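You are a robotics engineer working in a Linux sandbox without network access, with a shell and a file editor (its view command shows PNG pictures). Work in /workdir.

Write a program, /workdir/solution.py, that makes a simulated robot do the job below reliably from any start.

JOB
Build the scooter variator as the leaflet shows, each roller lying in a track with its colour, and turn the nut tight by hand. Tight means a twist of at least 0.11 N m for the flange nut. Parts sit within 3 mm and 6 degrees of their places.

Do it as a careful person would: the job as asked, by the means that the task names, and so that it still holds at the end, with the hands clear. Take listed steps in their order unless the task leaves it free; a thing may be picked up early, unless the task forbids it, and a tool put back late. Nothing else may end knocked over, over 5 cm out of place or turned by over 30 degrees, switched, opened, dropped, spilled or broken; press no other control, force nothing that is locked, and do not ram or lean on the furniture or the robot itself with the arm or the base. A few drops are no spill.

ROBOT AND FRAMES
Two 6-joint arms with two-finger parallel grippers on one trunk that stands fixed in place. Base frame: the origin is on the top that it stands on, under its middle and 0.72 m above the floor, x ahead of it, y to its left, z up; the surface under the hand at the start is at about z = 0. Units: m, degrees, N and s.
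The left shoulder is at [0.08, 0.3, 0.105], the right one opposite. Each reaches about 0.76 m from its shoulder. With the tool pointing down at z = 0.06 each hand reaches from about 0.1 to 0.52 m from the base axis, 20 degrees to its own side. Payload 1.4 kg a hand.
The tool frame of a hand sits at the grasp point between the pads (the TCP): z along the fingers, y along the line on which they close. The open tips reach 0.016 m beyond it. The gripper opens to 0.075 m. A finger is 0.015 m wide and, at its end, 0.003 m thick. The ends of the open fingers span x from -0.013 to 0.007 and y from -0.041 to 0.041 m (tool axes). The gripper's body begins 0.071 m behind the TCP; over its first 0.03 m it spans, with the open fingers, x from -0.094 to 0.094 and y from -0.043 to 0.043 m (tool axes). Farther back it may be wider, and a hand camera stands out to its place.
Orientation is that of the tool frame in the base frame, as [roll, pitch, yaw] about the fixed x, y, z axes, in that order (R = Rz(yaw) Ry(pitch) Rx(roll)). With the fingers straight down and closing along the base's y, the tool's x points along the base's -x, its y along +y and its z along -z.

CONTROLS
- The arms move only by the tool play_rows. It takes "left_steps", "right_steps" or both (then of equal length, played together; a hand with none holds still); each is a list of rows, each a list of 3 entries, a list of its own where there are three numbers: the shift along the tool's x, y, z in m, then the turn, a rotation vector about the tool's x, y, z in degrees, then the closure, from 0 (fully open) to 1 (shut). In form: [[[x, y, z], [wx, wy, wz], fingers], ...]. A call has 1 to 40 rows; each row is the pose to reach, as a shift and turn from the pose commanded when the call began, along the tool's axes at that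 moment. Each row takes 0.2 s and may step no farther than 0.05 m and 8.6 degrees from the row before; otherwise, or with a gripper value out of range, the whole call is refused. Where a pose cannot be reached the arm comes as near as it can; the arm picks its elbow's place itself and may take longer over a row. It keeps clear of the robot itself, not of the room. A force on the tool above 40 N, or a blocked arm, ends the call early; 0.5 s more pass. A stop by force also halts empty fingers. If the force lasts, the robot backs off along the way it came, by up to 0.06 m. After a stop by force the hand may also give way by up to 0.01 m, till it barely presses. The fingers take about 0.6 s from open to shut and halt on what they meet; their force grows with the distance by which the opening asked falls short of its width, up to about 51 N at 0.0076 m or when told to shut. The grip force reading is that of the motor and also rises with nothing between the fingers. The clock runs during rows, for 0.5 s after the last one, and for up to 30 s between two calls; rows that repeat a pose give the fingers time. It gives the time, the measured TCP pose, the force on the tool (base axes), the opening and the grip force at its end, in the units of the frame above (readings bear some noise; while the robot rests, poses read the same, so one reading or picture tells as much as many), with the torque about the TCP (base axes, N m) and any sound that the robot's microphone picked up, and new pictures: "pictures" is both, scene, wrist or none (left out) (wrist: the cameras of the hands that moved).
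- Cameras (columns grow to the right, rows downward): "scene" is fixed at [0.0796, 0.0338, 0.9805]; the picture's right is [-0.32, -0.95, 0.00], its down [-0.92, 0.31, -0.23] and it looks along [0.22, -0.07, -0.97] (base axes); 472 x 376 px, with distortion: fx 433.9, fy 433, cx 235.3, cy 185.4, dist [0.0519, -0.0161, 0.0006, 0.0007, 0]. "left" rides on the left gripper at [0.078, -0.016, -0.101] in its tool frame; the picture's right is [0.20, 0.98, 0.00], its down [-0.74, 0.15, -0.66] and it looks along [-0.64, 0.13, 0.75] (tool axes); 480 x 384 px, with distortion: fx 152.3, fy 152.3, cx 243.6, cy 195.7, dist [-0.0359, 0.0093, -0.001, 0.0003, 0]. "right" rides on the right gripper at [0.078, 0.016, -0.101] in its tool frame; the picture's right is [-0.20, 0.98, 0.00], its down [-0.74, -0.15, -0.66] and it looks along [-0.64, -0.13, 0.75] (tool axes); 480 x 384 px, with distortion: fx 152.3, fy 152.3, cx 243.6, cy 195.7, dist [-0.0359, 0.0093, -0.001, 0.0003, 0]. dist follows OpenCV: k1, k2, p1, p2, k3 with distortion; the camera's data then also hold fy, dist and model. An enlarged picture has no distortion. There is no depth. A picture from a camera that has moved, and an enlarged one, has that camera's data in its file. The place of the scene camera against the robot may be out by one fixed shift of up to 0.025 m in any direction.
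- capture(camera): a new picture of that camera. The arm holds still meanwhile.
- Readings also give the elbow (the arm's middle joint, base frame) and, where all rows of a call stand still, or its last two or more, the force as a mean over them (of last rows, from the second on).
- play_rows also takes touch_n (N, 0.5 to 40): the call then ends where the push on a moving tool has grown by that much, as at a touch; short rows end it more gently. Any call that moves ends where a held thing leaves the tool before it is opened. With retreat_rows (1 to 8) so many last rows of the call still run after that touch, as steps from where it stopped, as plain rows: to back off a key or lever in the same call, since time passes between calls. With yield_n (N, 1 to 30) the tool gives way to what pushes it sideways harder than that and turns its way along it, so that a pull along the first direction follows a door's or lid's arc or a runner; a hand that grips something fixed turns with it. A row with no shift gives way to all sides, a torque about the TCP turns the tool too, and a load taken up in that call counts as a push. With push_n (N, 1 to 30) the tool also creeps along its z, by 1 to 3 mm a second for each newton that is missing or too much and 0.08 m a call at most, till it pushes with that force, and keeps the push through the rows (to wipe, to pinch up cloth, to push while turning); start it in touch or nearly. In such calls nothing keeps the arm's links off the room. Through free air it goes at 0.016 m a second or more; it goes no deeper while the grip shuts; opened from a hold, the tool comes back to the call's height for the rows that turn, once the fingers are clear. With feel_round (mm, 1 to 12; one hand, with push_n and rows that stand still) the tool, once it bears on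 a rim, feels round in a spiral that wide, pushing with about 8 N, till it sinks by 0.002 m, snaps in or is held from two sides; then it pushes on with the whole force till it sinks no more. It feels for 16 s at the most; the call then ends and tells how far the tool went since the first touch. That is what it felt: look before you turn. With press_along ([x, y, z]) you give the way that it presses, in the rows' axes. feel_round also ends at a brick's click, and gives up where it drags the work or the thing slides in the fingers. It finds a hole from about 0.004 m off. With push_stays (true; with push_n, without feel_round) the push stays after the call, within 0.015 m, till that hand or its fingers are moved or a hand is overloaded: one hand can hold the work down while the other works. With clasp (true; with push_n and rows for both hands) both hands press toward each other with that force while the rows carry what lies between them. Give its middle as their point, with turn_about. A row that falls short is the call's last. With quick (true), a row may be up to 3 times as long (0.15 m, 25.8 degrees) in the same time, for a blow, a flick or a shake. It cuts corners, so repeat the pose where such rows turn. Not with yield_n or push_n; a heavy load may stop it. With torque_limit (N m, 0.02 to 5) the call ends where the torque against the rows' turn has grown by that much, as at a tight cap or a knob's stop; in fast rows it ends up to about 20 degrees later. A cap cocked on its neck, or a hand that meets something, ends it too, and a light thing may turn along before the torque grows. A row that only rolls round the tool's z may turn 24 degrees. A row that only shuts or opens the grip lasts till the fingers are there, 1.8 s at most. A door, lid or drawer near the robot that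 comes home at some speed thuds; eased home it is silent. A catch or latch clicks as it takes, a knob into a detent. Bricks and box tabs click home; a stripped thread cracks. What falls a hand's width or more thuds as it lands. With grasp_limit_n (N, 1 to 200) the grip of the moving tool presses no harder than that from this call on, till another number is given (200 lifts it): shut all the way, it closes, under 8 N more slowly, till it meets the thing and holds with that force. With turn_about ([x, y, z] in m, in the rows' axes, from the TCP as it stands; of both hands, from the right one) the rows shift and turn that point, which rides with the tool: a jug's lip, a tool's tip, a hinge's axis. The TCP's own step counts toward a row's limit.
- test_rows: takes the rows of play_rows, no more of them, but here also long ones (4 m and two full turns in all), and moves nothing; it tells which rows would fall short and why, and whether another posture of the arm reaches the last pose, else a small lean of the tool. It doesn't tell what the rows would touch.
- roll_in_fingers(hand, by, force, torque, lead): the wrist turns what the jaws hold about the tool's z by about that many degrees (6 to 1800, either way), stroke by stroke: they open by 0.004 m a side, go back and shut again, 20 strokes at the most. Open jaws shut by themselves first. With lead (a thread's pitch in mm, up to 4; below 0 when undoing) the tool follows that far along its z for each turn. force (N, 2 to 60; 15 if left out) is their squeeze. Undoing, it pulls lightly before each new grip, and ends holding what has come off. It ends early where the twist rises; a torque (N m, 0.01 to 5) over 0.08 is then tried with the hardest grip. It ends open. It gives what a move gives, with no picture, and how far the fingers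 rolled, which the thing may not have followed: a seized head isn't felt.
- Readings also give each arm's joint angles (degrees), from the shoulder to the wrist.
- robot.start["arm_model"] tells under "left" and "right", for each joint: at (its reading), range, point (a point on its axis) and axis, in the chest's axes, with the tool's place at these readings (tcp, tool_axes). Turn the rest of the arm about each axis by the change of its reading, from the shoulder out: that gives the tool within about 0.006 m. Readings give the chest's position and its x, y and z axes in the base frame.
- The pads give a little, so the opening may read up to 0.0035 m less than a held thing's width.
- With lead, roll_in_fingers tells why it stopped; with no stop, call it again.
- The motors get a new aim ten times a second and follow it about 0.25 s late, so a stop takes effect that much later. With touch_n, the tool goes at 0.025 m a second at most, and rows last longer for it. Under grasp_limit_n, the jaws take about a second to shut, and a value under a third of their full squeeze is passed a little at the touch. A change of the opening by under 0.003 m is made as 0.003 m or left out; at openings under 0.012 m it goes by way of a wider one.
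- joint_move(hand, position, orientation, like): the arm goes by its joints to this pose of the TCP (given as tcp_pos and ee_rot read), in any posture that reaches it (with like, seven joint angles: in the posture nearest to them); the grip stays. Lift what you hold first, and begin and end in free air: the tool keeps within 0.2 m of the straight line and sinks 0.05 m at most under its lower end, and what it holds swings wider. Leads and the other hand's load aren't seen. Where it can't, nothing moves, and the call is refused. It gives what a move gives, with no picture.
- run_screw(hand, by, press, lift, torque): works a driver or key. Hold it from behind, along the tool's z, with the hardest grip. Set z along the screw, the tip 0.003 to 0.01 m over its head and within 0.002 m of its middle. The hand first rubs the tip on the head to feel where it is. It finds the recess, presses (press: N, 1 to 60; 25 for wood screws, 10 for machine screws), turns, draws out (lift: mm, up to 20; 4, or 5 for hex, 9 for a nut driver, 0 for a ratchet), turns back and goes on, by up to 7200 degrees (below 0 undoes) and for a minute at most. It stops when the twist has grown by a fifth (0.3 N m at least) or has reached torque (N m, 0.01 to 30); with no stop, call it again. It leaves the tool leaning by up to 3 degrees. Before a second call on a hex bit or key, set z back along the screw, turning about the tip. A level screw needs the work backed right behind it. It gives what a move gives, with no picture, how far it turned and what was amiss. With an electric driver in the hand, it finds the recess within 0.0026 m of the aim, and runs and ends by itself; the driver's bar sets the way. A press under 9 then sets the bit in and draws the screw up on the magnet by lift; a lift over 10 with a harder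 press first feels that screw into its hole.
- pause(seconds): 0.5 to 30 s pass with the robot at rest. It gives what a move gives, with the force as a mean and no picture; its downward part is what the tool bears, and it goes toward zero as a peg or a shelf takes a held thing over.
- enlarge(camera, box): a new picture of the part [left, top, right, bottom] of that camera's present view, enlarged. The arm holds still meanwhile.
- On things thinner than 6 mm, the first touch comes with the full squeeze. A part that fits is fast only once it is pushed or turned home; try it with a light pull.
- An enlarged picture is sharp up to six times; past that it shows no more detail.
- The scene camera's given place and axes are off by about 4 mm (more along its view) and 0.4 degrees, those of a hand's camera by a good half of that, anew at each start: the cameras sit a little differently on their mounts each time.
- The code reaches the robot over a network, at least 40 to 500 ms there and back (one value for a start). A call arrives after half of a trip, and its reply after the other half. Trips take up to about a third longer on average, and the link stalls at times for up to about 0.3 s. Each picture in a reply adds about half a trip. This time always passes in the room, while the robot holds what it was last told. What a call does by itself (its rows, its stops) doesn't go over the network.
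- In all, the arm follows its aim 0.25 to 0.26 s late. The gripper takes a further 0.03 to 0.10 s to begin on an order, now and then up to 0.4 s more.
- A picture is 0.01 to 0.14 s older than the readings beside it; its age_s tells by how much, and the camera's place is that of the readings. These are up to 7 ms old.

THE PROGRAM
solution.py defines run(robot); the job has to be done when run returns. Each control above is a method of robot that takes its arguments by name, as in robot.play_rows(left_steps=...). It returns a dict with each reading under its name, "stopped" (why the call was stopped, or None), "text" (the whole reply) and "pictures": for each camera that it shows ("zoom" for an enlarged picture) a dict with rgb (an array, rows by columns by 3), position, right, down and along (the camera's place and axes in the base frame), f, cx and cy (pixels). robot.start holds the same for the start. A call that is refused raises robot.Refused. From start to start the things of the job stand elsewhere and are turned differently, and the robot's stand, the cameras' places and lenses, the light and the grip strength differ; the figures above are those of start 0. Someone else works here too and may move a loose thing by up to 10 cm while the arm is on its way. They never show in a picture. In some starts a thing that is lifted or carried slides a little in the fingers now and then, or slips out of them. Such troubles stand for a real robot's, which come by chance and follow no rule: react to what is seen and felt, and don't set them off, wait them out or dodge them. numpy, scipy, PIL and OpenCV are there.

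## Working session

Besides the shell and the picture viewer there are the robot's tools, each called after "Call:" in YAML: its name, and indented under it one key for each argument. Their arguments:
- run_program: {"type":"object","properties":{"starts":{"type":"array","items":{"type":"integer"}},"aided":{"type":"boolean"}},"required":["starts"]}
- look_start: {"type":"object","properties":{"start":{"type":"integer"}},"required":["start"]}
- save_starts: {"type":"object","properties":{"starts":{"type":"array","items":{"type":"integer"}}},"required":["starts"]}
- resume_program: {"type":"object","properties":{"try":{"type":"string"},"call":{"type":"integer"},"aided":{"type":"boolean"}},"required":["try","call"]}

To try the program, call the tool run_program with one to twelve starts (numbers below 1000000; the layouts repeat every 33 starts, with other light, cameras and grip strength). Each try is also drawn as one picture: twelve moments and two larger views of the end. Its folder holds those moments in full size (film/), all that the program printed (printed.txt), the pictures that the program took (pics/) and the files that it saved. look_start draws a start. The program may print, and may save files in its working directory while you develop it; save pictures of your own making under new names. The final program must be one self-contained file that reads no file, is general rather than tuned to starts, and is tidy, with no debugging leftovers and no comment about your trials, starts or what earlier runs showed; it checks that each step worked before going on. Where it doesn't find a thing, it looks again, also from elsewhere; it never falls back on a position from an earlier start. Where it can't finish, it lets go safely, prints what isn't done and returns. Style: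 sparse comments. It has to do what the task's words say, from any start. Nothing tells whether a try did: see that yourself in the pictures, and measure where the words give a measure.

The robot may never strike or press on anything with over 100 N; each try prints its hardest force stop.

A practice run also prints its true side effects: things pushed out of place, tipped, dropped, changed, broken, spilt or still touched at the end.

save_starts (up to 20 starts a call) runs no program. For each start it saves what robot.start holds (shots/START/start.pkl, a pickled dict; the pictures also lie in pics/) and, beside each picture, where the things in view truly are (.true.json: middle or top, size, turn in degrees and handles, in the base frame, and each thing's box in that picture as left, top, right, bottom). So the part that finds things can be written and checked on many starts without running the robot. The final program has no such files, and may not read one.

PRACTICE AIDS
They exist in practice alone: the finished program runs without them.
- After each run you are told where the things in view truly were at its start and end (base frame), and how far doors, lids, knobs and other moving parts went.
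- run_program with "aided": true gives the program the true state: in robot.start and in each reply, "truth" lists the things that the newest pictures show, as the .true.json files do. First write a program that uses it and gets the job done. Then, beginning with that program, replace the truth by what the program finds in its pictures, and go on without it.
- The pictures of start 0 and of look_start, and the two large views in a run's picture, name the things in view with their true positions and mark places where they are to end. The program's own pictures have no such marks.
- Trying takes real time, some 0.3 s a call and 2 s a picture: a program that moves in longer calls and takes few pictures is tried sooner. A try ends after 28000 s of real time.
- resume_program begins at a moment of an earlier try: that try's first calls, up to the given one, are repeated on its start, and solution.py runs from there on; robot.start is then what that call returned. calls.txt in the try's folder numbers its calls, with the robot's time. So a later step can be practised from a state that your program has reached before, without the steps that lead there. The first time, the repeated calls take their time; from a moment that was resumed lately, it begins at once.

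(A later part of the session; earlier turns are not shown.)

```bash
cd /workdir && cat src/15_models.py src/20_vision.py src/25_kinds.py
```

```text
TRACKS = 30 + 60 * np.arange(6)
FINS = 60 + 120 * np.arange(3)
SHAFT_TOP = 95.1 * MM


def fixture_shape():
    """The pulley half, clamped on its base plate around the shaft."""
    s = Shape(2)

    def bolt(x, y, top):
        s.frame = shift(x * MM, y * MM)
        s.loop(polygon(5.45, 6, top))
        s.ring(6.38, top - 5.35)
        s.hull(polygon(5.45, 6, top), polygon(5.45, 6, top - 5.35))

    for radius, z in (52.43, 58.04), (56, 57.2), (56, 36.9), (11.54, 50.2), (14.97, 49.55), (4.75, 95.1):
        s.ring(radius, z)
    for sizes in (52.43, 56, 37, 57.2), (0, 56, 37, 42.5), (11.54, 15, 42, 49.7), (0, 7, 42, 74), (0, 5.9, 74, 94), (0, 4.7, 90, 95.1):
        s.tube(*sizes)
    s.barrel(6.96, 53, 73)
    s.barrel(5.96, 77, 92)
    s.loop(rectangle(-80, 80, 80, 6))
    s.hull(rectangle(-80, 80, 80, 6), rectangle(-80, 80, 80, 0))
    for x, y, _ in rectangle(-69.06, 69.06, 69.06, 0):
        bolt(x, y, 13)
    for a in TRACKS:
        s.frame = turn(Z, a)
        s.line((27.05, -7.58, 43.2), (27.05, 7.58, 43.2))
        s.line((44, -7.58, 51), (52.08, -7.58, 54.7), (52.08, 7.58, 54.7), (44, 7.58, 51))
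        s.hull(rectangle(27.05, 52.08, 7.58, 43.2), rectangle(52, 52.08, 7.58, 54.7))
        for side in -1, 1:
            s.line((20, side * 9.14, 52.2), (50, side * 9.14, 52.2))
            s.line((20, side * 10.3, 52.1), (50, side * 10.3, 52.1))
            s.hull([(r, side * y, z) for r in (18, 51) for y, z in ((8, 42), (8, 49.7), (9.14, 52.2), (10.3, 52.1), (10.3, 42))])
        s.frame = s.frame @ shift(44 * MM, 0, 51 * MM) @ turn(Y, -24.7)
        s.ring(4.06, 0)
    for a in FINS:
        s.frame = turn(Z, a)
        for side in -1, 1:
            s.line(*[(r, side * y, z) for r, y, z in ((42.03, 2, 51), (42.03, 2, 67.05), (52.63, 2, 67.05), (52.63, 2, 51))])
            s.line(*[(r, side * y, z) for r, y, z in ((42.03, 2, 67.05), (42.03, 0.68, 70.2), (52.63, 0.68, 70.2), (52.63, 2, 67.05))])
        s.hull(rectangle(42.03, 52.63, 2, 42), rectangle(42.03, 52.63, 2, 67.05), rectangle(42.03, 52.63, 0.68, 70.2))
        s.frame = turn(Z, a + 30)
        s.loop(rectangle(53.2, 69.1, 6.6, 61.75))
        s.hull(rectangle(53.2, 69.1, 6.6, 61.75), rectangle(53.2, 69.1, 6.6, 58))
        s.hull(rectangle(59, 69.1, 7, 58), rectangle(59, 69.1, 7, 6))
        bolt(*apply(s.frame, [63.1, 0, 0])[:2], 67.8)
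    return s


def fixture_solids():
    solids = [Solid(pose(), 0, 6, half=(80, 80)), Solid(pose(), 0, 52.2, 56), Solid(pose(), 0, 58, 56, wall=3.6),
              Solid(pose(), 0, 74, 7), Solid(pose(), 0, 95.1, 6)]
    solids += [Solid(shift(*corner * MM), 0, 13, 6.4) for corner in rectangle(-69, 69, 69, 0)]
    for a in FINS:
        post = turn(Z, a + 30) @ shift(62 * MM)
        solids += [Solid(turn(Z, a) @ shift(47.3 * MM), 0, 70.2, half=(5.3, 2)),
                   Solid(post, 0, 62, half=(8.5, 7)), Solid(post, 0, 68, 7)]
    return solids


def finger_corners(side, opening):
    """Front and back edges of a finger, inside and outside, from the tip up: 4 x 4 points in mm."""
    levels = [(16, -4, 0, 3.1), (6, -14.5, 0.15, 4.9), (-10.45, -29, 1, 7.95), (-40, -57, 2.7, 19.9)]
    points = [[(6.5, inner, z), (6.5, outer, z), (back, inner + 2.5, z), (back, inner, z)] for z, back, inner, outer in levels]
    return (np.array(points) + Y * opening / MM / 2) * [1, side, 1]


def finger_shape(opening):
    s = Shape(1)
    for side in -1, 1:
        c = finger_corners(side, opening)
        s.line(*c[[0, 2, 3], 1])
        s.line(*c[1:, 3])
        s.line(c[0, 0], c[0, 1])
        s.hull(*c[:3])
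        s.hull(*c[2:], c[3] + 1.2 * (c[3] - c[2]))
    return s


def ring_shape(inner, outer, height, bevel):
    s = Shape(1)
    for z in 0.8, height - 0.8:
        s.ring(inner, z)
    for z in bevel, height - bevel:
        s.ring(outer, z)
    s.barrel(outer, 1.5, height - 1.5)
    s.tube(inner, outer, bevel, height - bevel)
    return s


def roller_shape():
    """Its axis is y and its origin is its middle."""
    s = Shape(1)
    s.frame = turn(X, 90)
    for side in -1, 1:
        s.ring(8.96, side * 6.1)
        s.ring(8, side * 7)
        s.ring(6.4, side * 7)
    s.barrel(8.96, -6, 6)
    s.tube(0, 8.96, -6.1, 6.1)
    s.tube(0, 8, -7, 7)
    return s


def plate_shape():
    """It has a notch at +x."""
    s = Shape(2)
    for radius, z in (13.63, 11.15), (7.03, 11.15), (14, 3.15):
        s.ring(radius, z)
    s.tube(7.03, 13.63, 3, 11.15)
    s.tube(7.03, 36.5, 0, 3.1)
    a = np.linspace(7.86, 112.14, 7) * DEG
    rim = np.c_[50.65 * np.cos(a), 50.65 * np.sin(a), 0 * a + 3.15]
    for notch in 0, 120, 240:
        s.frame = turn(Z, notch)
        s.line(rim[0] * [1, -1, 1], (36.55, -6.92, 3.15), (37.15, 0, 3.15), (36.55, 6.92, 3.15), *rim)
        s.hull(rim, rim * [1, 1, 0], [(12, 7, 3.1), (0, 14, 3.1)])
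        for rib in 30, 90:
            s.frame = turn(Z, notch + rib)
            s.loop(rectangle(16.8, 45.45, 4.4, 3.4))
    return s


def piece_shape():
    """Its slot opens toward +x."""
    def outline(back, front, half, slot, z):
        corners = [(back, half), (front, half), (front, slot), (-1.57, slot)]
        return np.array([(x, -y, z) for x, y in corners] + [(x, y, z) for x, y in corners[::-1]])

    s = Shape(1)
    top, chin = outline(-7, 7, 9.03, 2.46, 17), outline(-7, 7, 9.03, 2.46, 7.5)
    neck, knee, foot = outline(-5.43, 7, 6.75, 2.46, 7.5), outline(-5.43, 7, 6.75, 2.46, 3.3), outline(-4.1, 7, 5.15, 3.7, 0)
    s.loop(top)
    for level in chin, foot:
        s.line(*level[5:], *level[:3])
    for i in 0, 1, 2, 5, 6, 7:
        s.line(top[i], chin[i])
        s.line(neck[i], knee[i], foot[i])
    for block in [0, 1, 2, 3], [4, 5, 6, 7], [0, 3, 4, 7]:
        s.hull(top[block], chin[block])
        s.hull(neck[block], knee[block], foot[block])
    return s


def nut_shape():
    """Two of its flats face along y."""
    s = Shape(1)
    shoulder, root = polygon(9.85, 6, 10.85), polygon(9.85, 6, 2.45)
    for corners in polygon(6.38, 6, 12), shoulder, root:
        s.loop(corners)
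    for a, b in zip(shoulder, root):
        s.line(a, b)
    s.ring(12, 1.9)
    s.ring(6.4, 0)
    s.hull(root, shoulder, polygon(8.6, 6, 12))
    s.tube(0, 12, 0, 1.9)
    return s
# ---------------------------------------------------------------- pictures

class Picture:
    """An undistorted picture. Points are given in its camera's frame."""

    def __init__(self, data):
        self.focal = np.array([data["f"], data.get("fy", data["f"])], float)
        self.centre = np.array([data["cx"], data["cy"]], float)
        self.stated = pose(rigid([data["right"], data["down"], data["along"]]), data["position"])
        rgb = np.ascontiguousarray(data["rgb"], np.uint8)
        if data.get("dist") is not None:
            K = np.array([[self.focal[0], 0, self.centre[0]], [0, self.focal[1], self.centre[1]], [0, 0, 1]])
            grid = cv2.initUndistortRectifyMap(K, np.array(data["dist"], float), None, K, rgb.shape[1::-1], cv2.CV_32FC1)
            rgb = cv2.remap(rgb, *grid, cv2.INTER_CUBIC, borderMode=cv2.BORDER_REPLICATE)
        self.size = np.array(rgb.shape[1::-1])
        self.rgb = cv2.GaussianBlur(rgb.astype(np.float32), (0, 0), 0.8)
        self.slopes = [cv2.Sobel(self.rgb, -1, 1 - i, i, scale=1 / 8) for i in (0, 1)]
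        self.grain = max(0.25, float(np.percentile(norm(self.slopes[0]), 40)))

    def project(self, points):
        return points[..., :2] / np.maximum(points[..., 2:], 1e-4) * self.focal + self.centre

    def rays(self, pixels):
        xy = (np.asarray(pixels, float) - self.centre) / self.focal
        return np.concatenate([xy, np.ones_like(xy[..., :1])], -1)

    def inside(self, pixels, margin=3):
        return ((pixels > margin) & (pixels < self.size - 1 - margin)).all(-1)

    @staticmethod
    def sample(image, pixels):
        grid = pixels.reshape(len(pixels), -1, 2).astype(np.float32)
        values = cv2.remap(image, grid[..., 0], grid[..., 1], cv2.INTER_LINEAR, borderMode=cv2.BORDER_REPLICATE)
        return values.reshape(pixels.shape[:-1] + image.shape[2:])

    def colours(self, points):
        return self.sample(self.rgb, self.project(points))

    def outline(self, shape, T, blockers=()):
        """The visible edge points of a shape at T, with their normals in the picture."""
        eye = inverse(T)[:3, 3]
        points, tangents = shape.edges(eye)
        seen = apply(T, points)
        pixels = self.project(seen)
        along = self.project(seen + 0.1 * MM * tangents @ T[:3, :3].T) - pixels
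        keep = self.inside(pixels) & (seen[:, 2] > 0.02) & (norm(along) * seen[:, 2] > 0.025 * MM * self.focal[0])
        keep[keep] = ~shape.hides(eye, points[keep], -0.2 * MM)
        for other, U, grow in blockers:
            back = inverse(U)
            keep[keep] = ~other.hides(back[:3, 3], apply(back, seen[keep]), grow)
        return points[keep], unit(along[keep])[:, ::-1] * [1, -1]

    def crossings(self, pixels, normals, reach):
        """Offsets and strengths of the three best edges across each normal."""
        offsets = np.arange(-np.ceil(reach) - 1, np.ceil(reach) + 1.1, 0.5)
        beside = normals[:, None, None, ::-1] * [1, -1] * np.array([-2.0, 0, 2])[:, None]
        grid = pixels[:, None, None] + offsets[:, None, None] * normals[:, None, None] + beside
        gx, gy = (self.sample(g, grid).mean(2) for g in self.slopes)
        nx, ny = normals[:, 0, None, None], normals[:, 1, None, None]
        across, along = norm(gx * nx + gy * ny), norm(gx * ny - gy * nx)
        a, b, c = across[:, :-2], across[:, 1:-1], across[:, 2:]
        peak = (b > a) & (b >= c) & (b > 2.2 * self.grain) & (b > 1.8 * along[:, 1:-1])
        where = offsets[1:-1] + 0.25 * (a - c) / np.minimum(a - 2 * b + c, -1e-6) * peak
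        strength = np.where(peak, b / self.grain, 0)
        best = np.argsort(-strength, 1)[:, :3]
        return np.take_along_axis(where, best, 1), np.take_along_axis(strength, best, 1)

    def match(self, shape, T, blockers, reach):
        """Rows of a least-squares fit: slopes by the pose, offsets of the nearest edges, weights."""
        points, normals = self.outline(shape, T, blockers)
        if not len(points):
            return np.zeros((0, 6)), np.zeros(0), np.zeros(0)
        seen = apply(T, points)
        where, strength = self.crossings(self.project(seen), normals, reach)
        worth = np.minimum(1, strength / 10) * np.minimum(1, 3 * strength / (strength[:, :1] + 1e-9))
        worth *= np.clip(1 - (where / (reach + 0.5)) ** 2, 0, 1) ** 2
        pick = np.arange(len(points)), worth.argmax(1)
        n = normals * self.focal / seen[:, 2:]
        slope = np.c_[n, -(n * seen[:, :2]).sum(1) / seen[:, 2]] @ T[:3, :3]
        return np.c_[slope, np.cross(points, slope)], where[pick], worth[pick]


class Fit:
    """A shape's pose in the camera's frame, refined on the edges in the pictures."""

    def __init__(self, pictures, shape, start, prior, covariance, blockers=(), reach=6):
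        known, T = np.linalg.inv(covariance), start
        for r in [reach] * 3 + [max(2.5, reach / 2)] * 3 + [2.5] * 2 + [1.5] * 2:
            rows = [p.match(shape, T, blockers, r) for p in pictures]
            J, offset, weight = (np.concatenate(c) for c in zip(*rows))
            # Errors along an edge go together, so many points count for little more than few.
            scaled = weight * min(1, 40 / (weight.sum() + 1e-9)) / 0.35 ** 2
            self.information = J.T @ (J * scaled[:, None])
            pull = J.T @ (scaled * offset) + known @ between(T, prior)
            T = T @ motion(np.linalg.solve(self.information + known, pull))
        self.pose, self.covariance = T, np.linalg.inv(self.information + known)
        self.count = int(((weight > 0.1) & (np.abs(offset) < 1)).sum())
        self.share = self.count / max(len(offset), 12)


def search(picture, shape, poses, reach, blockers=()):
    """Slides each pose across the picture by up to reach; gives (score, slid pose, pose), the best first."""
    results, channels = [], {}
    for T in poses:
        points, normals = picture.outline(shape, T, blockers)
        if len(points) < 12:
            continue
        some = np.linspace(0, len(points) - 1, min(len(points), 160)).astype(int)
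        seen, normals = apply(T, points[some]), normals[some]
        depth = np.median(seen[:, 2])
        n = int(min(reach / depth * picture.focal[0], 300) / 2) + 1
        bins = np.round(np.arctan2(normals[:, 1], normals[:, 0]) / np.pi * 8).astype(int) % 8
        total = np.zeros((2 * n + 1, 2 * n + 1), np.float32)
        for (u, v), k in zip(np.round(picture.project(seen) / 2).astype(int), bins):
            if (k, n) not in channels:
                channels[k, n] = np.pad(edge_channel(picture, k), n)
            total += channels[k, n][v:v + 2 * n + 1, u:u + 2 * n + 1]
        v, u = np.unravel_index(total.argmax(), total.shape)
        slide = 2 * np.array([u - n, v - n]) / picture.focal * depth
        results.append((total[v, u] / max(len(seen), 30), shift(*slide) @ T, T))
    return sorted(results, key=lambda r: -r[0])


def edge_channel(picture, k):
    """Half-size map of how well edges with the k-th of eight directions show."""
    store = picture.__dict__.setdefault("channels", {})
    if k not in store:
        c, s = np.cos(k * np.pi / 8), np.sin(k * np.pi / 8)
        gx, gy = picture.slopes
        clear = norm(gx * c + gy * s) - 1.5 * norm(gx * s - gy * c) - 1.5 * picture.grain
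        clear = np.clip(clear / (5 * picture.grain), 0, 1).astype(np.float32)
        store[k] = cv2.GaussianBlur(cv2.dilate(clear, np.ones((3, 3))), (0, 0), 1.5)[::2, ::2]
    return store[k]


# ---------------------------------------------------------------- the parts

TIP = np.array([1.2, 0, 16]) * MM
DOWN = turn(Y, 180)


def grasp(yaw, pitch, floor):
    """The tool's pose on a part's axis, with the lowest corner of the fingertips at a height of floor mm."""
    height = floor + 5.3 * abs(np.sin(pitch * DEG))
    return turn(Z, yaw) @ shift(z=height * MM) @ DOWN @ turn(Y, pitch) @ shift(*-TIP)


class Kind:
    """A sort of part. Its frame has z up as it lies on the table and in the variator."""

    def __init__(self, name, shape, solids, width, floor, period, rest=0.0):
        self.name, self.shape, self.solids = name, shape, solids
        self.width, self.period, self.rest = width * MM, period, rest * MM
        self.middle = (shape.points.max(0) + shape.points.min(0)) / 2 * Z
        self.radius = norm(shape.points - self.middle).max()
        yaws = np.arange(0, 360, {60: 60, 180: 180, 360: 180}.get(period, 15))
        self.pitches = np.repeat(np.arange(-40, 41, 10.0), len(yaws))
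        self.grasps = np.array([grasp(y, p, floor) for p in np.unique(self.pitches) for y in yaws])
        self.turns = turn(Z, np.arange(0, period, 10) if period else [0])


def upright(z0, z1, radius=0.0, half=(0, 0)):
    return Solid(pose(), z0, z1, radius, half)


SLEEVE = Kind("sleeve", ring_shape(7.18, 10.55, 39.2, 0.9), [upright(0, 39, 10.5)], 21, 28, 0)
RED, GREEN = (Kind(colour + " roller", roller_shape(), [Solid(turn(X, 90), -7, 7, 9)], 14, -2, 180, 19.2)
              for colour in ("red", "green"))
PLATE = Kind("ramp plate", plate_shape(), [upright(0, 3.4, 51), upright(0, 11, 14)], 28, 5, 120)
PIECE = Kind("slide piece", piece_shape(), [upright(0, 17, half=(7, 9))], 18, 9.5, 360)
SPACER = Kind("spacer", ring_shape(7.18, 12.98, 8, 0.35), [upright(0, 8, 13)], 26, 2, 0)
NUT = Kind("nut", nut_shape(), [upright(0, 2.4, 12), upright(0, 12, 9)], 17, 4.2, 60)
STOCK = {SLEEVE: 1, RED: 3, GREEN: 3, PLATE: 1, PIECE: 3, SPACER: 1, NUT: 1}
FIXTURE = fixture_shape()


class Part:
    def __init__(self, kind, T):
        self.kind, self.pose = kind, T

    def middle(self):
        return apply(self.pose, self.kind.middle)

    def solids(self):
        return [solid.moved(self.pose) for solid in self.kind.solids]
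```

```bash
cd /workdir && cat src/30_kinematics.py src/33_eye.py src/35_arm.py
```

```text
# ---------------------------------------------------------------- kinematics

# Joints: base turn, shoulder, elbow, wrist pitch, wrist yaw, roll; degrees, the same way round on both arms.
LOW = np.array([-145, -88, -88, -88, -88, -118.0])
HIGH = np.array([145, 118, 85, 88, 88, 118.0])
AXES = [Z, Y, Y, Y, -Z, X]
LINKS = [shift(0.02), shift(z=0.264), shift(0.245, 0, 0.06), shift(0.074), pose(), shift(0.1662, 0, -0.044) @ turn(Y, 90)]


def chain(base, q):
    """The frames of the six joints and of the tool."""
    frames, T = [], base
    for i in range(6):
        frames.append(T @ turn(AXES[i], q[..., i]))
        T = frames[-1] @ LINKS[i]
    return frames + [T]


def solve(base, tool):
    """Joint angles for a tool pose; NaN where it is too far off."""
    wrist = inverse(base) @ tool @ inverse(LINKS[5])
    swing = heading(wrist[..., :3, 3])
    wrist = shift(-LINKS[0][0, 3]) @ turn(Z, -swing) @ wrist
    pitch = np.arctan2(-wrist[..., 2, 0], wrist[..., 0, 0])
    yaw = -np.arcsin(wrist[..., 1, 0].clip(-1, 1)) / DEG
    roll = heading((turn(Z, yaw) @ turn(Y, -pitch / DEG) @ wrist)[..., 1:3, 1])
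    out, up = wrist[..., 0, 3] - LINKS[3][0, 3] * np.cos(pitch), wrist[..., 2, 3] + LINKS[3][0, 3] * np.sin(pitch)
    upper, fore = norm(LINKS[1][:3, 3]), norm(LINKS[2][:3, 3])
    cosine = (out ** 2 + up ** 2 - upper ** 2 - fore ** 2) / (2 * upper * fore)
    bend = np.where(np.abs(cosine) < 0.97, np.arccos(cosine.clip(-1, 1)), np.nan)
    shoulder = (np.arctan2(out, up) - np.arctan2(fore * np.sin(bend), upper + fore * np.cos(bend))) / DEG
    elbow = (bend - np.arctan2(LINKS[2][0, 3], LINKS[2][2, 3])) / DEG
    return np.stack([swing, shoulder, elbow, pitch / DEG - shoulder - elbow, yaw, roll], -1)


def leeway(q):
    """Degrees to the nearest joint limit."""
    return np.nan_to_num(np.minimum(q - LOW, HIGH - q).min(-1), nan=-99)


class Linkage:
    """Where an arm truly is for its readings: joint offsets, sag, the base's and the camera's seat."""
    DOUBT = np.r_[[2.5] * 6, [1.5] * 3, [3 * MM] * 3, [0.8 * DEG] * 3, [2 * MM] * 3, [0.3 * DEG] * 3]

    def __init__(self, base, mount, errors):
        self.offsets, self.sag = errors[:6], np.r_[0, errors[6:9], 0, 0]
        self.base, self.mount = base @ motion(errors[9:15]), mount @ motion(errors[15:21])

    def _bend(self, q):
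        frames = chain(pose(), q * [0, 1, 1, 1, 1, 1])
        weight = (frames[5] @ shift(0.05))[..., 0, 3]
        levers = np.stack([weight - f[..., 0, 3] for f in frames[:6]], -1)
        return self.offsets + self.sag * levers / 0.3

    def frames(self, q):
        return chain(self.base, q + self._bend(q))

    def tool(self, q):
        return self.frames(q)[-1]

    def joints(self, tool):
        q = solve(self.base, tool)
        return q - self._bend(q - self._bend(q))


class Calibration:
    """A Kalman filter. A model is a function that gives a pose in a camera's frame for a state."""

    def __init__(self):
        self.state, self.covariance = np.zeros(0), np.zeros((0, 0))

    def enrol(self, doubt):
        n = len(self.state)
        self.state = np.r_[self.state, 0 * doubt]
        self.covariance = np.pad(self.covariance, (0, len(doubt))) + np.diag(np.r_[np.zeros(n), doubt ** 2])
        return slice(n, len(self.state))

    def _slopes(self, model):
        T = model(self.state)
        return T, np.array([between(T, model(self.state + e)) / 1e-5 for e in 1e-5 * np.eye(len(self.state))]).T

    def expect(self, model):
        T, J = self._slopes(model)
        return T, J @ self.covariance @ J.T

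    def learn(self, model, fit, noise):
        """noise is what the model leaves unexplained, as a covariance in the camera's frame."""
        carry = adjoint(inverse(fit.pose))
        weight = fit.information @ np.linalg.inv(np.eye(6) + carry @ noise @ carry.T @ fit.information)
        before = self.state
        for _ in range(2):
            T, J = self._slopes(model)
            gain = self.covariance @ J.T @ np.linalg.solve(np.eye(6) + weight @ J @ self.covariance @ J.T, weight)
            self.state = before + gain @ (between(T, fit.pose) + J @ (self.state - before))
        self.covariance -= gain @ J @ self.covariance
        self.covariance = (self.covariance + self.covariance.T) / 2


# ---------------------------------------------------------------- cameras

class Eye:
    """A camera whose true pose the calibration learns."""
    NOISE = spread(0.35, 0.1)

    def __init__(self, robot, name, calibration):
        self.robot, self.name, self.calibration = robot, name, calibration
        self.lens = Picture(robot.start["pictures"][name])

    def blockers(self):
        return []

    def capture(self):
        return Picture(self.robot.capture(camera=self.name)["pictures"][self.name])

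    def zoom(self, point, radius):
        seen, size = apply(inverse(self.camera()), point), self.lens.size
        half = size / 2 * np.clip(radius * norm(seen) / seen[2] ** 2 * self.lens.focal[1] / (size[1] / 2), 1 / 6, 1)
        centre = np.clip(self.lens.project(seen), half, size - half)
        box = np.round([centre - half, centre + half]).astype(int).ravel().tolist()
        return Picture(self.robot.enlarge(camera=self.name, box=box)["pictures"]["zoom"])

    def onto(self, point, height):
        """Where the line of sight through a point meets that height."""
        eye = self.camera()[:3, 3]
        return eye + (point - eye) * (height - eye[2]) / (point[2] - eye[2])

    def doubt(self, T):
        """How unsure the camera's own pose makes a thing at T."""
        seen, covariance = self.calibration.expect(lambda state: inverse(self.camera(state)) @ T)
        carry = adjoint(inverse(seen))
        return covariance + carry @ self.NOISE @ carry.T

    def locate(self, picture, shape, poses, reach, blockers=(), tries=2):
        """Fits a shape that stands near one of these poses, at the same height."""
        camera, blockers = self.camera(), self.blockers() + list(blockers)
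        middle = shape.points.mean(0)
        fits = []
        found = search(picture, shape, inverse(camera) @ poses, reach, blockers)
        for score, seen, start in found[:tries]:
            height = apply(camera @ start, middle)[2]
            for again in True, False:
                point = apply(camera @ seen, middle)
                T = shift(*self.onto(point, height) - point) @ camera @ seen
                seen = inverse(camera) @ T
                if again:
                    seen = (search(picture, shape, [seen], reach / 2, blockers) or [(0, seen)])[0][1]
            if not fits:
                doubt = self.doubt(T)
            upright_doubt = adjoint(pose(T[:3, :3].T)) @ spread([10, 10, 0.3], [0.3, 0.3, 10]) @ adjoint(pose(T[:3, :3]))
            fits.append(Fit([picture], shape, seen, seen, doubt + upright_doubt, blockers))
        return max(fits, key=lambda fit: fit.share, default=None)


class SceneCamera(Eye):
    NOISE = spread(1, 0.05)

    def __init__(self, robot, calibration):
        super().__init__(robot, "scene", calibration)
        self.slot = calibration.enrol(np.r_[[12 * MM] * 3, [0.4 * DEG] * 3])

    def camera(self, state=None):
        return self.lens.stated @ motion((self.calibration.state if state is None else state)[self.slot])
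# ---------------------------------------------------------------- arms

OPEN = 0.075


class Arm(Eye):
    """Moves by joint angles, which it turns into rows; q is where the joints read, aim where they are told to be."""

    def __init__(self, robot, side, calibration):
        super().__init__(robot, side, calibration)
        self.outward = 1 if side == "left" else -1
        self.base = shift(*robot.start["chest position"]) @ shift(0.06, 0.3 * self.outward)
        self.note(robot.start)
        self.mount = inverse(chain(self.base, self.q)[-1]) @ self.lens.stated
        self.slot = calibration.enrol(Linkage.DOUBT)
        self.aim, self.closure, self.load = self.q, 0.0, None

    def note(self, reply):
        rot = Rotation.from_euler("xyz", reply[self.name + "_ee_rot"], degrees=True).as_matrix()
        self.q = solve(self.base, pose(rot, reply[self.name + "_tcp_pos"]))
        self.opening = reply[self.name + "_gripper_width"]
        return reply

    def linkage(self, state=None):
        return Linkage(self.base, self.mount, (self.calibration.state if state is None else state)[self.slot])

    def tool(self):
        return self.linkage().tool(self.q)

    def camera(self, state=None):
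        linkage = self.linkage(state)
        return linkage.tool(self.q) @ linkage.mount

    def blockers(self):
        return [(finger_shape(self.opening), inverse(self.linkage().mount), 1 * MM)]

    def anchor(self):
        """Makes the commanded pose known again."""
        T = chain(self.base, self.aim)[-1]
        angles = Rotation.from_matrix(T[:3, :3]).as_euler("xyz", degrees=True)
        self.note(self.robot.joint_move(hand=self.name, position=T[:3, 3].tolist(), orientation=angles.tolist()))

    def play(self, waypoints, pace=0.035, **options):
        aims = [self.aim]
        for q in np.clip(waypoints, LOW, HIGH):
            tools = chain(self.base, np.linspace(aims[-1], q, 11))[-1]
            steps = np.array([between(a, b) for a, b in zip(tools, tools[1:])])
            rows = int(10 * max(norm(steps[:, :3]).max() / pace, norm(steps[:, 3:]).max() / (7.5 * DEG))) + 1
            aims += list(np.linspace(aims[-1], q, rows + 1)[1:])
        aims = np.array(aims[1:])
        for first in range(0, len(aims), 40):
            here, some = chain(self.base, self.aim)[-1], aims[first:first + 40]
            steps = [between(here, T) for T in chain(self.base, some)[-1]]
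            rows = [[s[:3].tolist(), (s[3:] / DEG).tolist(), self.closure] for s in steps]
            reply = self.note(self.robot.play_rows(**{self.name + "_steps": rows}, **options))
            self.aim = some[-1]
        return reply

    def follow(self, waypoints):
        """Passes through the waypoints without cutting their corners."""
        return self.play([q for q in waypoints for _ in range(2)][:-1], pace=0.04 if self.load is None else 0.025)

    def grip(self, opening, **options):
        self.closure = float(np.clip(1 - opening / OPEN, 0, 1))
        return self.play([self.aim], **options)

    def measure_fingers(self):
        """Learns where the camera sits against the fingers."""
        def model(state):
            return inverse(self.linkage(state).mount)

        for opening in 0.024, OPEN:
            self.grip(opening)
            picture, shape = self.zoom(apply(self.tool(), -0.006 * Z), 0.022 + opening / 2.6), finger_shape(opening)
            T, covariance = self.calibration.expect(model)
            carry = adjoint(inverse(T))
            noise = spread([0.1, 0.1, 0.3 if opening == OPEN else 2], 0.05)
            fit = Fit([picture], shape, search(picture, shape, [T], 0.007)[0][1], T, covariance + carry @ noise @ carry.T, reach=8)
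            if fit.share > 0.5:
                self.calibration.learn(model, fit, noise)
        return fit.share > 0.5
```

```bash
cd /workdir && cat src/40_room.py src/50_survey.py
```

```text
# ---------------------------------------------------------------- keeping clear

# Rows of balls that cover an arm: the frame, the two ends and the radius, in mm.
ARM_BALLS = [(1, (0, 0, 160), (0, 0, 264), 46), (2, (0, 0, 40), (245, 0, 60), 40), (3, (74, 0, -10), (74, 0, 65), 38),
             (5, (0, 0, 0), (60, 0, 0), 36), (6, (88, 16, -115), (20, 0, -122), 26), (6, (88, -16, -115), (20, 0, -122), 26),
             *[(6, (x, -48, -82), (x, 48, -82), 24) for x in (-76, -44, -12)]]


def finger_points(opening):
    points = []
    for side in -1, 1:
        levels = finger_corners(side, opening)
        for lower, upper, n in zip(levels, levels[1:], (3, 4, 4)):
            for front_in, front_out, back_out, back_in in np.linspace(lower, upper, n, endpoint=False):
                count = int(min(6, (front_in[0] - back_in[0]) / 5)) + 1
                points += [*np.linspace(front_in, back_in, count), *np.linspace(front_out, back_out, count)]
        points += list(levels[-1])
    return np.array(points) * MM


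def arm_balls(frames, opening, load=None):
    """Centres and radii of balls over the arm, its fingers and the part that they hold."""
    fingers = finger_points(opening)
    centres, radii = [apply(frames[6], fingers)], [0.05 * (TIP[2] - fingers[:, 2])]
    for frame, a, b, radius in ARM_BALLS:
        row = np.linspace(a, b, 2 + int(norm(np.subtract(a, b)) / radius)) * MM
        centres.append(apply(frames[frame], row))
        radii.append(np.full(len(row), (radius + 3) * MM))
    if load is not None:
        points = load.kind.shape.points[::4]
        centres.append(apply(frames[6] @ load.pose, points))
        radii.append(np.zeros(len(points)))
    return np.concatenate(centres, -2), np.concatenate(radii)


def arm_solids(arm):
    frames = arm.linkage().frames(arm.q)
    return [Solid(frames[1], -30, 320, 50), Solid(frames[2] @ shift(0, 0, 0.045) @ turn(Y, 90), -50, 290, 55),
            Solid(frames[6], -240, 20, 70, half=(45, 0))]


class Room:
    """What is known to stand on the table."""

    def __init__(self, arms):
        self.arms, self.loose, self.built = arms, [], []
        self.fixture, self.leaflet, self.strips = None, None, []
        self.stand = [upright(0, 52, 54), upright(0, 105, 40), Solid(shift(z=0.1) @ turn(Y, -22), 0, 900, 28)]
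        for arm in arms:
            self.stand += [Solid(arm.base, -105, 50, 52), Solid(arm.base, -105, -99, half=(38, 102))]

    def solids(self, arm=None, skip=None, loose=True):
        solids = self.stand + [s for other in self.arms if other is not arm for s in arm_solids(other)]
        if loose:
            solids += self.strips + [s for part in self.loose if part is not skip for s in part.solids()]
        if self.leaflet is not None:
            solids += [Solid(self.leaflet @ turn(Y, LEAFLET_LEAN) @ shift(0.05), -5, 302, half=(54, 216))]
        if self.fixture is not None:
            inside = fixture_solids() + [s for part in self.built if part is not skip for s in part.solids()]
            solids += [s.moved(self.fixture) for s in inside]
        return solids

    def gaps(self, arm, q, opening, load=None, skip=None):
        """The least distance between the arm and anything else, for each row of joint angles."""
        frames = arm.linkage().frames(np.atleast_2d(q))
        centres, radii = arm_balls(frames, opening, load)
        gaps = (centres[..., 2] - radii).min(1)
        hand = apply(frames[6], np.array([[-0.02, 0, -0.02]]))[:, 0]
        bulky = radii > 0.01
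        for solid in self.solids(arm, skip):
            gaps = np.minimum(gaps, (solid.distance(centres[:, bulky]) - radii[bulky]).min(1))
            near = solid.distance(hand) < 0.11
            if near.any():
                gaps[near] = np.minimum(gaps[near], (solid.distance(centres[near]) - radii).min(1))
        return gaps

    def raised(self, arm, q, height):
        """The posture with the tool that much higher, leaning outward as far as it has to."""
        linkage = arm.linkage()
        tool = linkage.tool(q)
        across = turn(Z, q[0])[:3, 1]
        tools = pose(at=tool[:3, 3] + height * Z) @ turn(across, -np.arange(0, 61, 3)) @ pose(tool[:3, :3])
        options = linkage.joints(tools)
        free = leeway(options) > min(2, leeway(q) - 0.5)
        return options[free.argmax()] if free.any() else q

    def route(self, arm, goal, load=None, skip=None):
        """Waypoints from where the arm is to the goal, as low as they can safely be."""
        opening, linkage = max(arm.opening, OPEN * (1 - arm.closure)), arm.linkage()
        lifts = [(self.raised(arm, arm.q, h), self.raised(arm, goal, h)) for h in (0.02, 0.04, 0.06, 0.085, 0.11, 0.15)]
        routes = [[goal]] + [[a, b, goal] for a, b in lifts]
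        routes += [[a, b, goal] for a, _ in lifts for _, b in lifts]
        for a, b in lifts + [(arm.q, goal)]:
            for posture in TUCKED:
                tuck = [np.r_[q[0], posture, 0, q[5]] for q in (a, b)]
                routes += [[a, (tuck[0] + tuck[1]) / 2, b, goal], [a, *tuck, b, goal]]
        best = (-1, None)
        for index, waypoints in enumerate(sorted(routes, key=lambda w: self.length(arm, w))):
            q = np.vstack([np.linspace(a, b, 2 + int((np.abs(b - a) * [1, 1, 1, 0.6, 0.6, 0.3]).max()))
                           for a, b in zip([arm.q] + waypoints, waypoints)])
            tips = apply(linkage.tool(q), TIP[None])[:, 0]
            gaps = self.gaps(arm, q, opening, load, skip)
            wanted = np.minimum(0.016, np.minimum(0.7 * gaps[0] + 0.25 * norm(tips - tips[0]),
                                                  0.7 * gaps[-1] + 0.25 * norm(tips - tips[-1])))
            wanted = np.minimum(wanted, min(gaps[0], gaps[-1]) + 0.25 * np.minimum(norm(tips - tips[0]), norm(tips - tips[-1])))
            lowest = tips[:, 2] - (load is not None) * self.hanging(load)
            high = np.minimum(0.045, np.minimum(lowest[0] + norm((tips - tips[0])[:, :2]), lowest[-1] + norm((tips - tips[-1])[:, :2])))
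            spare = min((gaps - wanted).min(), (lowest - high + 0.003).min())
            if spare >= 0:
                return waypoints
            best = max(best, (spare, waypoints), key=lambda b: b[0])
        if best[0] < -0.008:
            raise Trouble(f"the {arm.name} arm finds no clear way")
        return best[1]

    @staticmethod
    def hanging(load):
        return 0 if load is None else max(0, apply(load.pose, load.kind.shape.points)[:, 2].max() - TIP[2])

    @staticmethod
    def length(arm, waypoints):
        q = np.array([arm.q] + waypoints)
        return norm(np.diff(chain(pose(), q)[-1][:, :3, 3], axis=0)).sum() + 0.0005 * np.abs(np.diff(q, axis=0)).sum()

    def costs(self, arm, tools, opening, rise, skip=None):
        """How awkward it is to come down by rise to each of these tool poses; infinite where it can't be done."""
        _, first, again = np.unique(tools.reshape(-1, 16).round(4) + 0.0, axis=0, return_index=True, return_inverse=True)
        unique = tools.reshape(-1, 4, 4)[first]
        q = np.array([arm.linkage().joints(shift(z=h) @ unique) for h in (0, rise / 2, rise)])
        room = leeway(q).min(0)
        costs, free = np.full(len(unique), np.inf), room > 1.5
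        if free.any():
            gaps = np.min([self.gaps(arm, level[free], opening, skip=skip) for level in q], 0) / MM
            costs[free] = np.where(gaps > 0.2, 4 / room[free] + 2 / (gaps.clip(0) + 0.5), np.inf)
        return costs[again.ravel()].reshape(tools.shape[:-2])


TUCKED = [(-8, 22, 62), (-15, 10, 75), (-30, 30, 70)]
LEAFLET_LEAN = 26.4


# ---------------------------------------------------------------- finding things

LOOKOUT = (-25, 15, 80)
CELL = 0.002
GRID = np.stack(np.meshgrid(np.arange(-0.16, 0.8, CELL), np.arange(-0.86, 0.8, CELL), [0.008], indexing="ij"), -1)[:, :, 0]


def tint(rgb):
    logs = np.log(rgb + 6)
    return np.stack([logs[..., 0] - logs[..., 1], logs[..., 2] - logs[..., 1]], -1)


def redness(rgb):
    return np.clip((tint(rgb)[..., 0] - 0.55) / 0.3, 0, 1)


def greenness(rgb):
    return np.clip((-tint(rgb).max(-1) - 0.22) / 0.2, 0, 1)


def blurred(image, sigma):
    return cv2.GaussianBlur(image.astype(np.float32), (0, 0), sigma / CELL)


class Chart:
    """A picture laid flat on the table, with how unlike the table each cell is."""

    def __init__(self, picture, camera):
        seen, sight = apply(inverse(camera), GRID), GRID - camera[:3, 3]
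        self.valid = picture.inside(picture.project(seen)) & (seen[..., 2] > 0.03) & (-sight[..., 2] > 0.3 * norm(sight))
        self.rgb = picture.colours(seen)
        tints, level = tint(self.rgb), np.log(self.rgb.mean(-1) + 6)
        middle = self.valid & (GRID[..., 0] > 0) & (GRID[..., 0] < 0.5) & (np.abs(GRID[..., 1]) < 0.6)
        coloured = tints[middle & (norm(tints) > 0.15)]
        counts = cv2.blur(np.histogram2d(*coloured.T, 60, [(-1.5, 1.5)] * 2)[0], (3, 3))
        usual = np.array(np.unravel_index(counts.argmax(), counts.shape)) / 20 - 1.475
        odd = np.clip((norm(tints - usual) / max(norm(usual), 0.3) - 0.35) / 0.35, 0, 1)
        table = self.valid * (1 - odd)
        darker = blurred(level * table, 0.02) / (blurred(table, 0.02) + 1e-6) - level
        self.odd = np.maximum(odd, np.clip((darker - 0.25) / 0.3, 0, 1))

    def spots(self, image, size, least):
        """Places where a blob of about that radius stands out, the clearest first."""
        near, far = (blurred(image * self.valid, s) / (blurred(self.valid, s) + 1e-6) for s in (0.6 * size, 1.6 * size))
        response = (near - far) * self.valid
        peaks = (response > least) & (response >= cv2.dilate(response, np.ones((2 * int(size / CELL) + 1,) * 2)))
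        return GRID[peaks][np.argsort(-response[peaks])]

    def at(self, image, points):
        """Values at points of the table; NaN where it isn't seen."""
        i, j = (np.round((points[..., k] - GRID[0, 0, k]) / CELL).astype(int).clip(0, GRID.shape[k] - 1) for k in (0, 1))
        return np.where(self.valid[i, j], image[i, j], np.nan)


class Survey:
    """Finds the fixture, the leaflet and the loose parts, and keeps the calibration up to date."""

    def __init__(self, robot):
        self.calibration = Calibration()
        self.arms = [Arm(robot, side, self.calibration) for side in ("left", "right")]
        self.scene = SceneCamera(robot, self.calibration)
        self.slot = self.calibration.enrol(np.array([0.05, 0.05, 0.3]))
        self.room, self.first_fixture, self.charts = Room(self.arms), None, []

    def fixture(self, state=None):
        x, y, yaw = (self.calibration.state if state is None else state)[self.slot]
        return self.first_fixture @ shift(x, y) @ turn(Z, yaw / DEG)

    def hidden(self, eye, points):
        """Which points lie behind something that is known, but for loose parts."""
        start = eye.camera()[:3, 3]
        rays = points[:, None] + np.linspace(0, 1, 150)[:, None] ** 2 * (start - points[:, None])
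        solids = self.room.solids(eye, loose=False)
        return np.min([s.distance(rays).min(1) for s in solids], 0) < 0.002

    def learn_fixture(self, eye, fit):
        self.calibration.learn(lambda state: inverse(eye.camera(state)) @ self.fixture(state), fit, eye.NOISE)
        self.room.fixture = self.fixture()

    def built_blockers(self, seen):
        return [(part.kind.shape, seen @ part.pose, 0.7 * MM) for part in self.room.built]

    def find_fixture(self, eye, chart):
        spots = chart.spots(chart.odd, 0.07, 0.2)
        spots = np.array([eye.onto(spot, 0.025) for spot in spots if 0.1 < spot[0] < 0.6]).reshape(-1, 3)
        for spot in spots[~self.hidden(eye, spots)][:4]:
            picture = eye.zoom(spot, 0.13)
            fit = eye.locate(picture, FIXTURE, shift(*spot[:2]) @ turn(Z, np.arange(0, 360, 5)), 0.04, tries=6)
            if fit and fit.share > 0.5 and fit.count > 300:
                T = eye.camera() @ fit.pose
                self.first_fixture = shift(*T[:2, 3]) @ turn(Z, heading(T[:3, 0]))
                self.learn_fixture(eye, fit)
                return True
        return False

    def find_leaflet(self):
        """Sets the leaflet's lower edge and sides where paper meets table in all charts."""
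        def rim(inset):
            up = np.array([np.sin(LEAFLET_LEAN * DEG), 0, np.cos(LEAFLET_LEAN * DEG)])
            front = [y * Y + (inset * up if inset > 0 else inset * X) for y in np.linspace(-0.2, 0.2, 14)]
            return np.array(front + [side * (0.21 - inset) * Y + s * up for side in (-1, 1) for s in np.linspace(0.01, 0.2, 7)])

        def scores(places):
            T, total = pose(at=places * [1, 1, 0]) @ turn(Z, places[:, 2]), 0
            for chart, eye in self.charts:
                sides = []
                for points in apply(T, rim(inset)), apply(T, rim(-inset)):
                    sides.append(chart.at(chart.odd, eye + (points - eye) * (GRID[0, 0, 2] - eye[2]) / (points[..., 2:] - eye[2])))
                total += np.nansum(sides[0] - sides[1], 1)
            return total

        best = np.array([0.52, 0, 0])
        for inset, spans in (0.014, [(0.18, 0.012), (0.6, 0.012), (30, 3)]), (0.005, [(0.016, 0.002), (0.03, 0.003), (4, 1)]):
            places = best + np.stack(np.meshgrid(*[np.arange(-a, a + b / 2, b) for a, b in spans]), -1).reshape(-1, 3)
            total = scores(places)
            best = places[total > total.max() - 0.5]
            best = best[norm((best - best[0]) * [1, 1, 0]) < 0.03].mean(0)
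        if total.max() > 10:
            self.room.leaflet = shift(*best[:2]) @ turn(Z, best[2])
        return total.max()

    def missing(self):
        known = [part.kind for part in self.room.loose + self.room.built]
        return [kind for kind, count in STOCK.items() if known.count(kind) < count]

    def identify(self, eye, spot, kinds):
        picture, found = eye.zoom(spot, kinds[0].radius + 0.022), []
        for kind in kinds:
            place = eye.onto(spot, kind.rest + kind.middle[2] * (1.7 if kind is SLEEVE else 1))
            fit = eye.locate(picture, kind.shape, shift(*place[:2], kind.rest) @ kind.turns, 0.014)
            if fit:
                found.append((fit.share, Part(kind, eye.camera() @ fit.pose)))
        share, part = max(found, key=lambda f: f[0], default=(0, None))
        return part if share > 0.55 else None

    def find_parts(self, eye, chart):
        red, green = redness(chart.rgb), greenness(chart.rgb)
        brass = np.clip((-tint(chart.rgb)[..., 1] - 0.25) / 0.2, 0, 1) * (1 - green) * (1 - red)
        for image, size, kinds in [(red, 0.01, [RED]), (green, 0.01, [GREEN]), (brass, 0.045, [PLATE]),
                                   (chart.odd, 0.01, [SLEEVE, PIECE, SPACER, NUT])]:
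            spots, misses = chart.spots(image, size, 0.255), 0
            spots = spots[np.min([norm((spots - arm.base[:3, 3])[:, :2]) for arm in self.arms], 0) < 0.62]
            for spot in spots[~self.hidden(eye, spots)]:
                if not set(kinds) & set(self.missing()) or misses >= 5:
                    break
                known = [s for part in self.room.loose for s in part.solids()] + self.room.strips * (len(kinds) > 1)
                ray = np.array([eye.onto(spot, z) for z in np.arange(0.002, 0.04, 0.004)])
                if any(s.distance(ray).min() < 0.006 for s in known):
                    continue
                part = self.identify(eye, spot, kinds)
                misses += part is None
                if part and part.kind in self.missing() and all(norm(part.middle() - p.middle()) > 0.012 for p in self.room.loose):
                    self.room.loose.append(part)
                    if part.kind.rest:
                        self.room.strips.append(Solid(part.pose, -19, -6.5, half=(22, 30)))

    def travel(self, arm, q, skip=None):
        for other in self.arms:
            if other is not arm:
                self.park(other)
        arm.follow(self.room.route(arm, q, arm.load, skip))

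    def park(self, arm):
        q = np.r_[60 * arm.outward, LOOKOUT, 0, 0]
        if np.abs(arm.aim - q).max() > 1:
            arm.follow(self.room.route(arm, q, arm.load))

    def lookouts(self):
        """Brings one camera after the other to where it overlooks the table."""
        for arm in self.arms:
            self.park(arm)
        yield self.scene
        for swings in (-45, 0, -85, 55), (-20, -65, 25):
            for arm in self.arms[::-1]:
                for swing in swings:
                    self.travel(arm, np.r_[swing * arm.outward, LOOKOUT, 0, 0])
                    yield arm

    def sight_fixture(self, eye, picture):
        """The fixture's pose as this picture shows it, or None."""
        T, covariance = self.calibration.expect(lambda state: inverse(eye.camera(state)) @ self.fixture(state))
        carry = adjoint(inverse(T))
        covariance = 4 * (covariance + carry @ eye.NOISE @ carry.T)
        blockers = eye.blockers()
        found = search(picture, FIXTURE, [T], 1.5 * np.sqrt(np.trace(covariance[:3, :3])), blockers + self.built_blockers(T))
        if found:
            fit = Fit([picture], FIXTURE, found[0][1], T, covariance, blockers + self.built_blockers(found[0][1]), reach=7)
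            if fit.share > 0.5 and fit.count > 40:
                self.learn_fixture(eye, fit)
                return eye.camera() @ fit.pose
        return None

    def viewpoints(self, arm, target, distances):
        """Postures on the near side from which the camera has the target in clear view."""
        linkage = arm.linkage()
        turns = turn(Z, np.arange(0, 360, 20))[:, None, None] @ DOWN @ turn(Y, [-30, -15, 0, 15])[:, None] @ turn(X, [-20, 0, 20])
        sight = apply(linkage.mount, unit(np.array([0, 0.3, 1])) * np.array(distances)[:, None])
        q = linkage.joints((shift(*target) @ turns.reshape(-1, 1, 4, 4) @ pose(at=-sight)).reshape(-1, 4, 4))
        q = q[leeway(q) > 6]
        tools = linkage.tool(q)
        q = q[(tools[:, 0, 3] < target[0] + 0.02) & (tools[:, 2, 3] > 0.09)]
        return q[self.room.gaps(arm, q, OPEN) > 0.03] if len(q) else q

    def calibrate(self, arm):
        """Looks at the fixture from postures that differ as much as they can."""
        middle = apply(self.fixture(), 0.03 * Z)
        swing = np.clip(heading(middle - arm.base[:3, 3]), -85, 85)
        taken, seen = [np.r_[swing, LOOKOUT, 0, 0]], 0
        for _ in range(7):
            self.travel(arm, taken[-1])
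            seen += self.sight_fixture(arm, arm.zoom(middle, 0.13 if len(taken) == 1 else 0.1)) is not None
            if len(taken) == 1:
                self.wide.append((arm.capture(), arm, arm.q))
            q = self.viewpoints(arm, middle, [0.17, 0.22, 0.3, 0.38])
            if not len(q):
                break
            taken.append(q[norm((q[:, None] - taken) * [1, 1, 1, 1, 1, 0.5]).min(1).argmax()])
        return seen

    def begin(self):
        for arm in self.arms:
            arm.anchor()
            arm.follow([self.room.raised(arm, arm.q, 0.02), np.r_[arm.q[0], LOOKOUT, 0, 0]])
            for swing in 0, -25, 25, -50:
                arm.follow([np.r_[swing * arm.outward, LOOKOUT, 0, 0]])
                if arm.measure_fingers():
                    break
            else:
                raise Trouble(f"the {arm.name} camera doesn't show its fingers")
        if not any(self.find_fixture(eye, Chart(eye.capture(), eye.camera())) for eye in self.lookouts()):
            raise Trouble("the fixture was not found")
        self.wide = []
        if not sum(self.calibrate(arm) for arm in self.arms):
            raise Trouble("the hand cameras don't see the fixture")
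        for picture, arm, q in self.wide:
            camera = arm.linkage().tool(q) @ arm.linkage().mount
            self.charts.append((Chart(picture, camera), camera[:3, 3]))
        self.find_leaflet()
        self.take_stock()

    def take_stock(self):
        for eye in self.lookouts():
            chart = Chart(eye.capture(), eye.camera())
            if self.room.leaflet is None:
                self.charts.append((chart, eye.camera()[:3, 3]))
                self.find_leaflet()
            self.find_parts(eye, chart)
            if not self.missing():
                break
```

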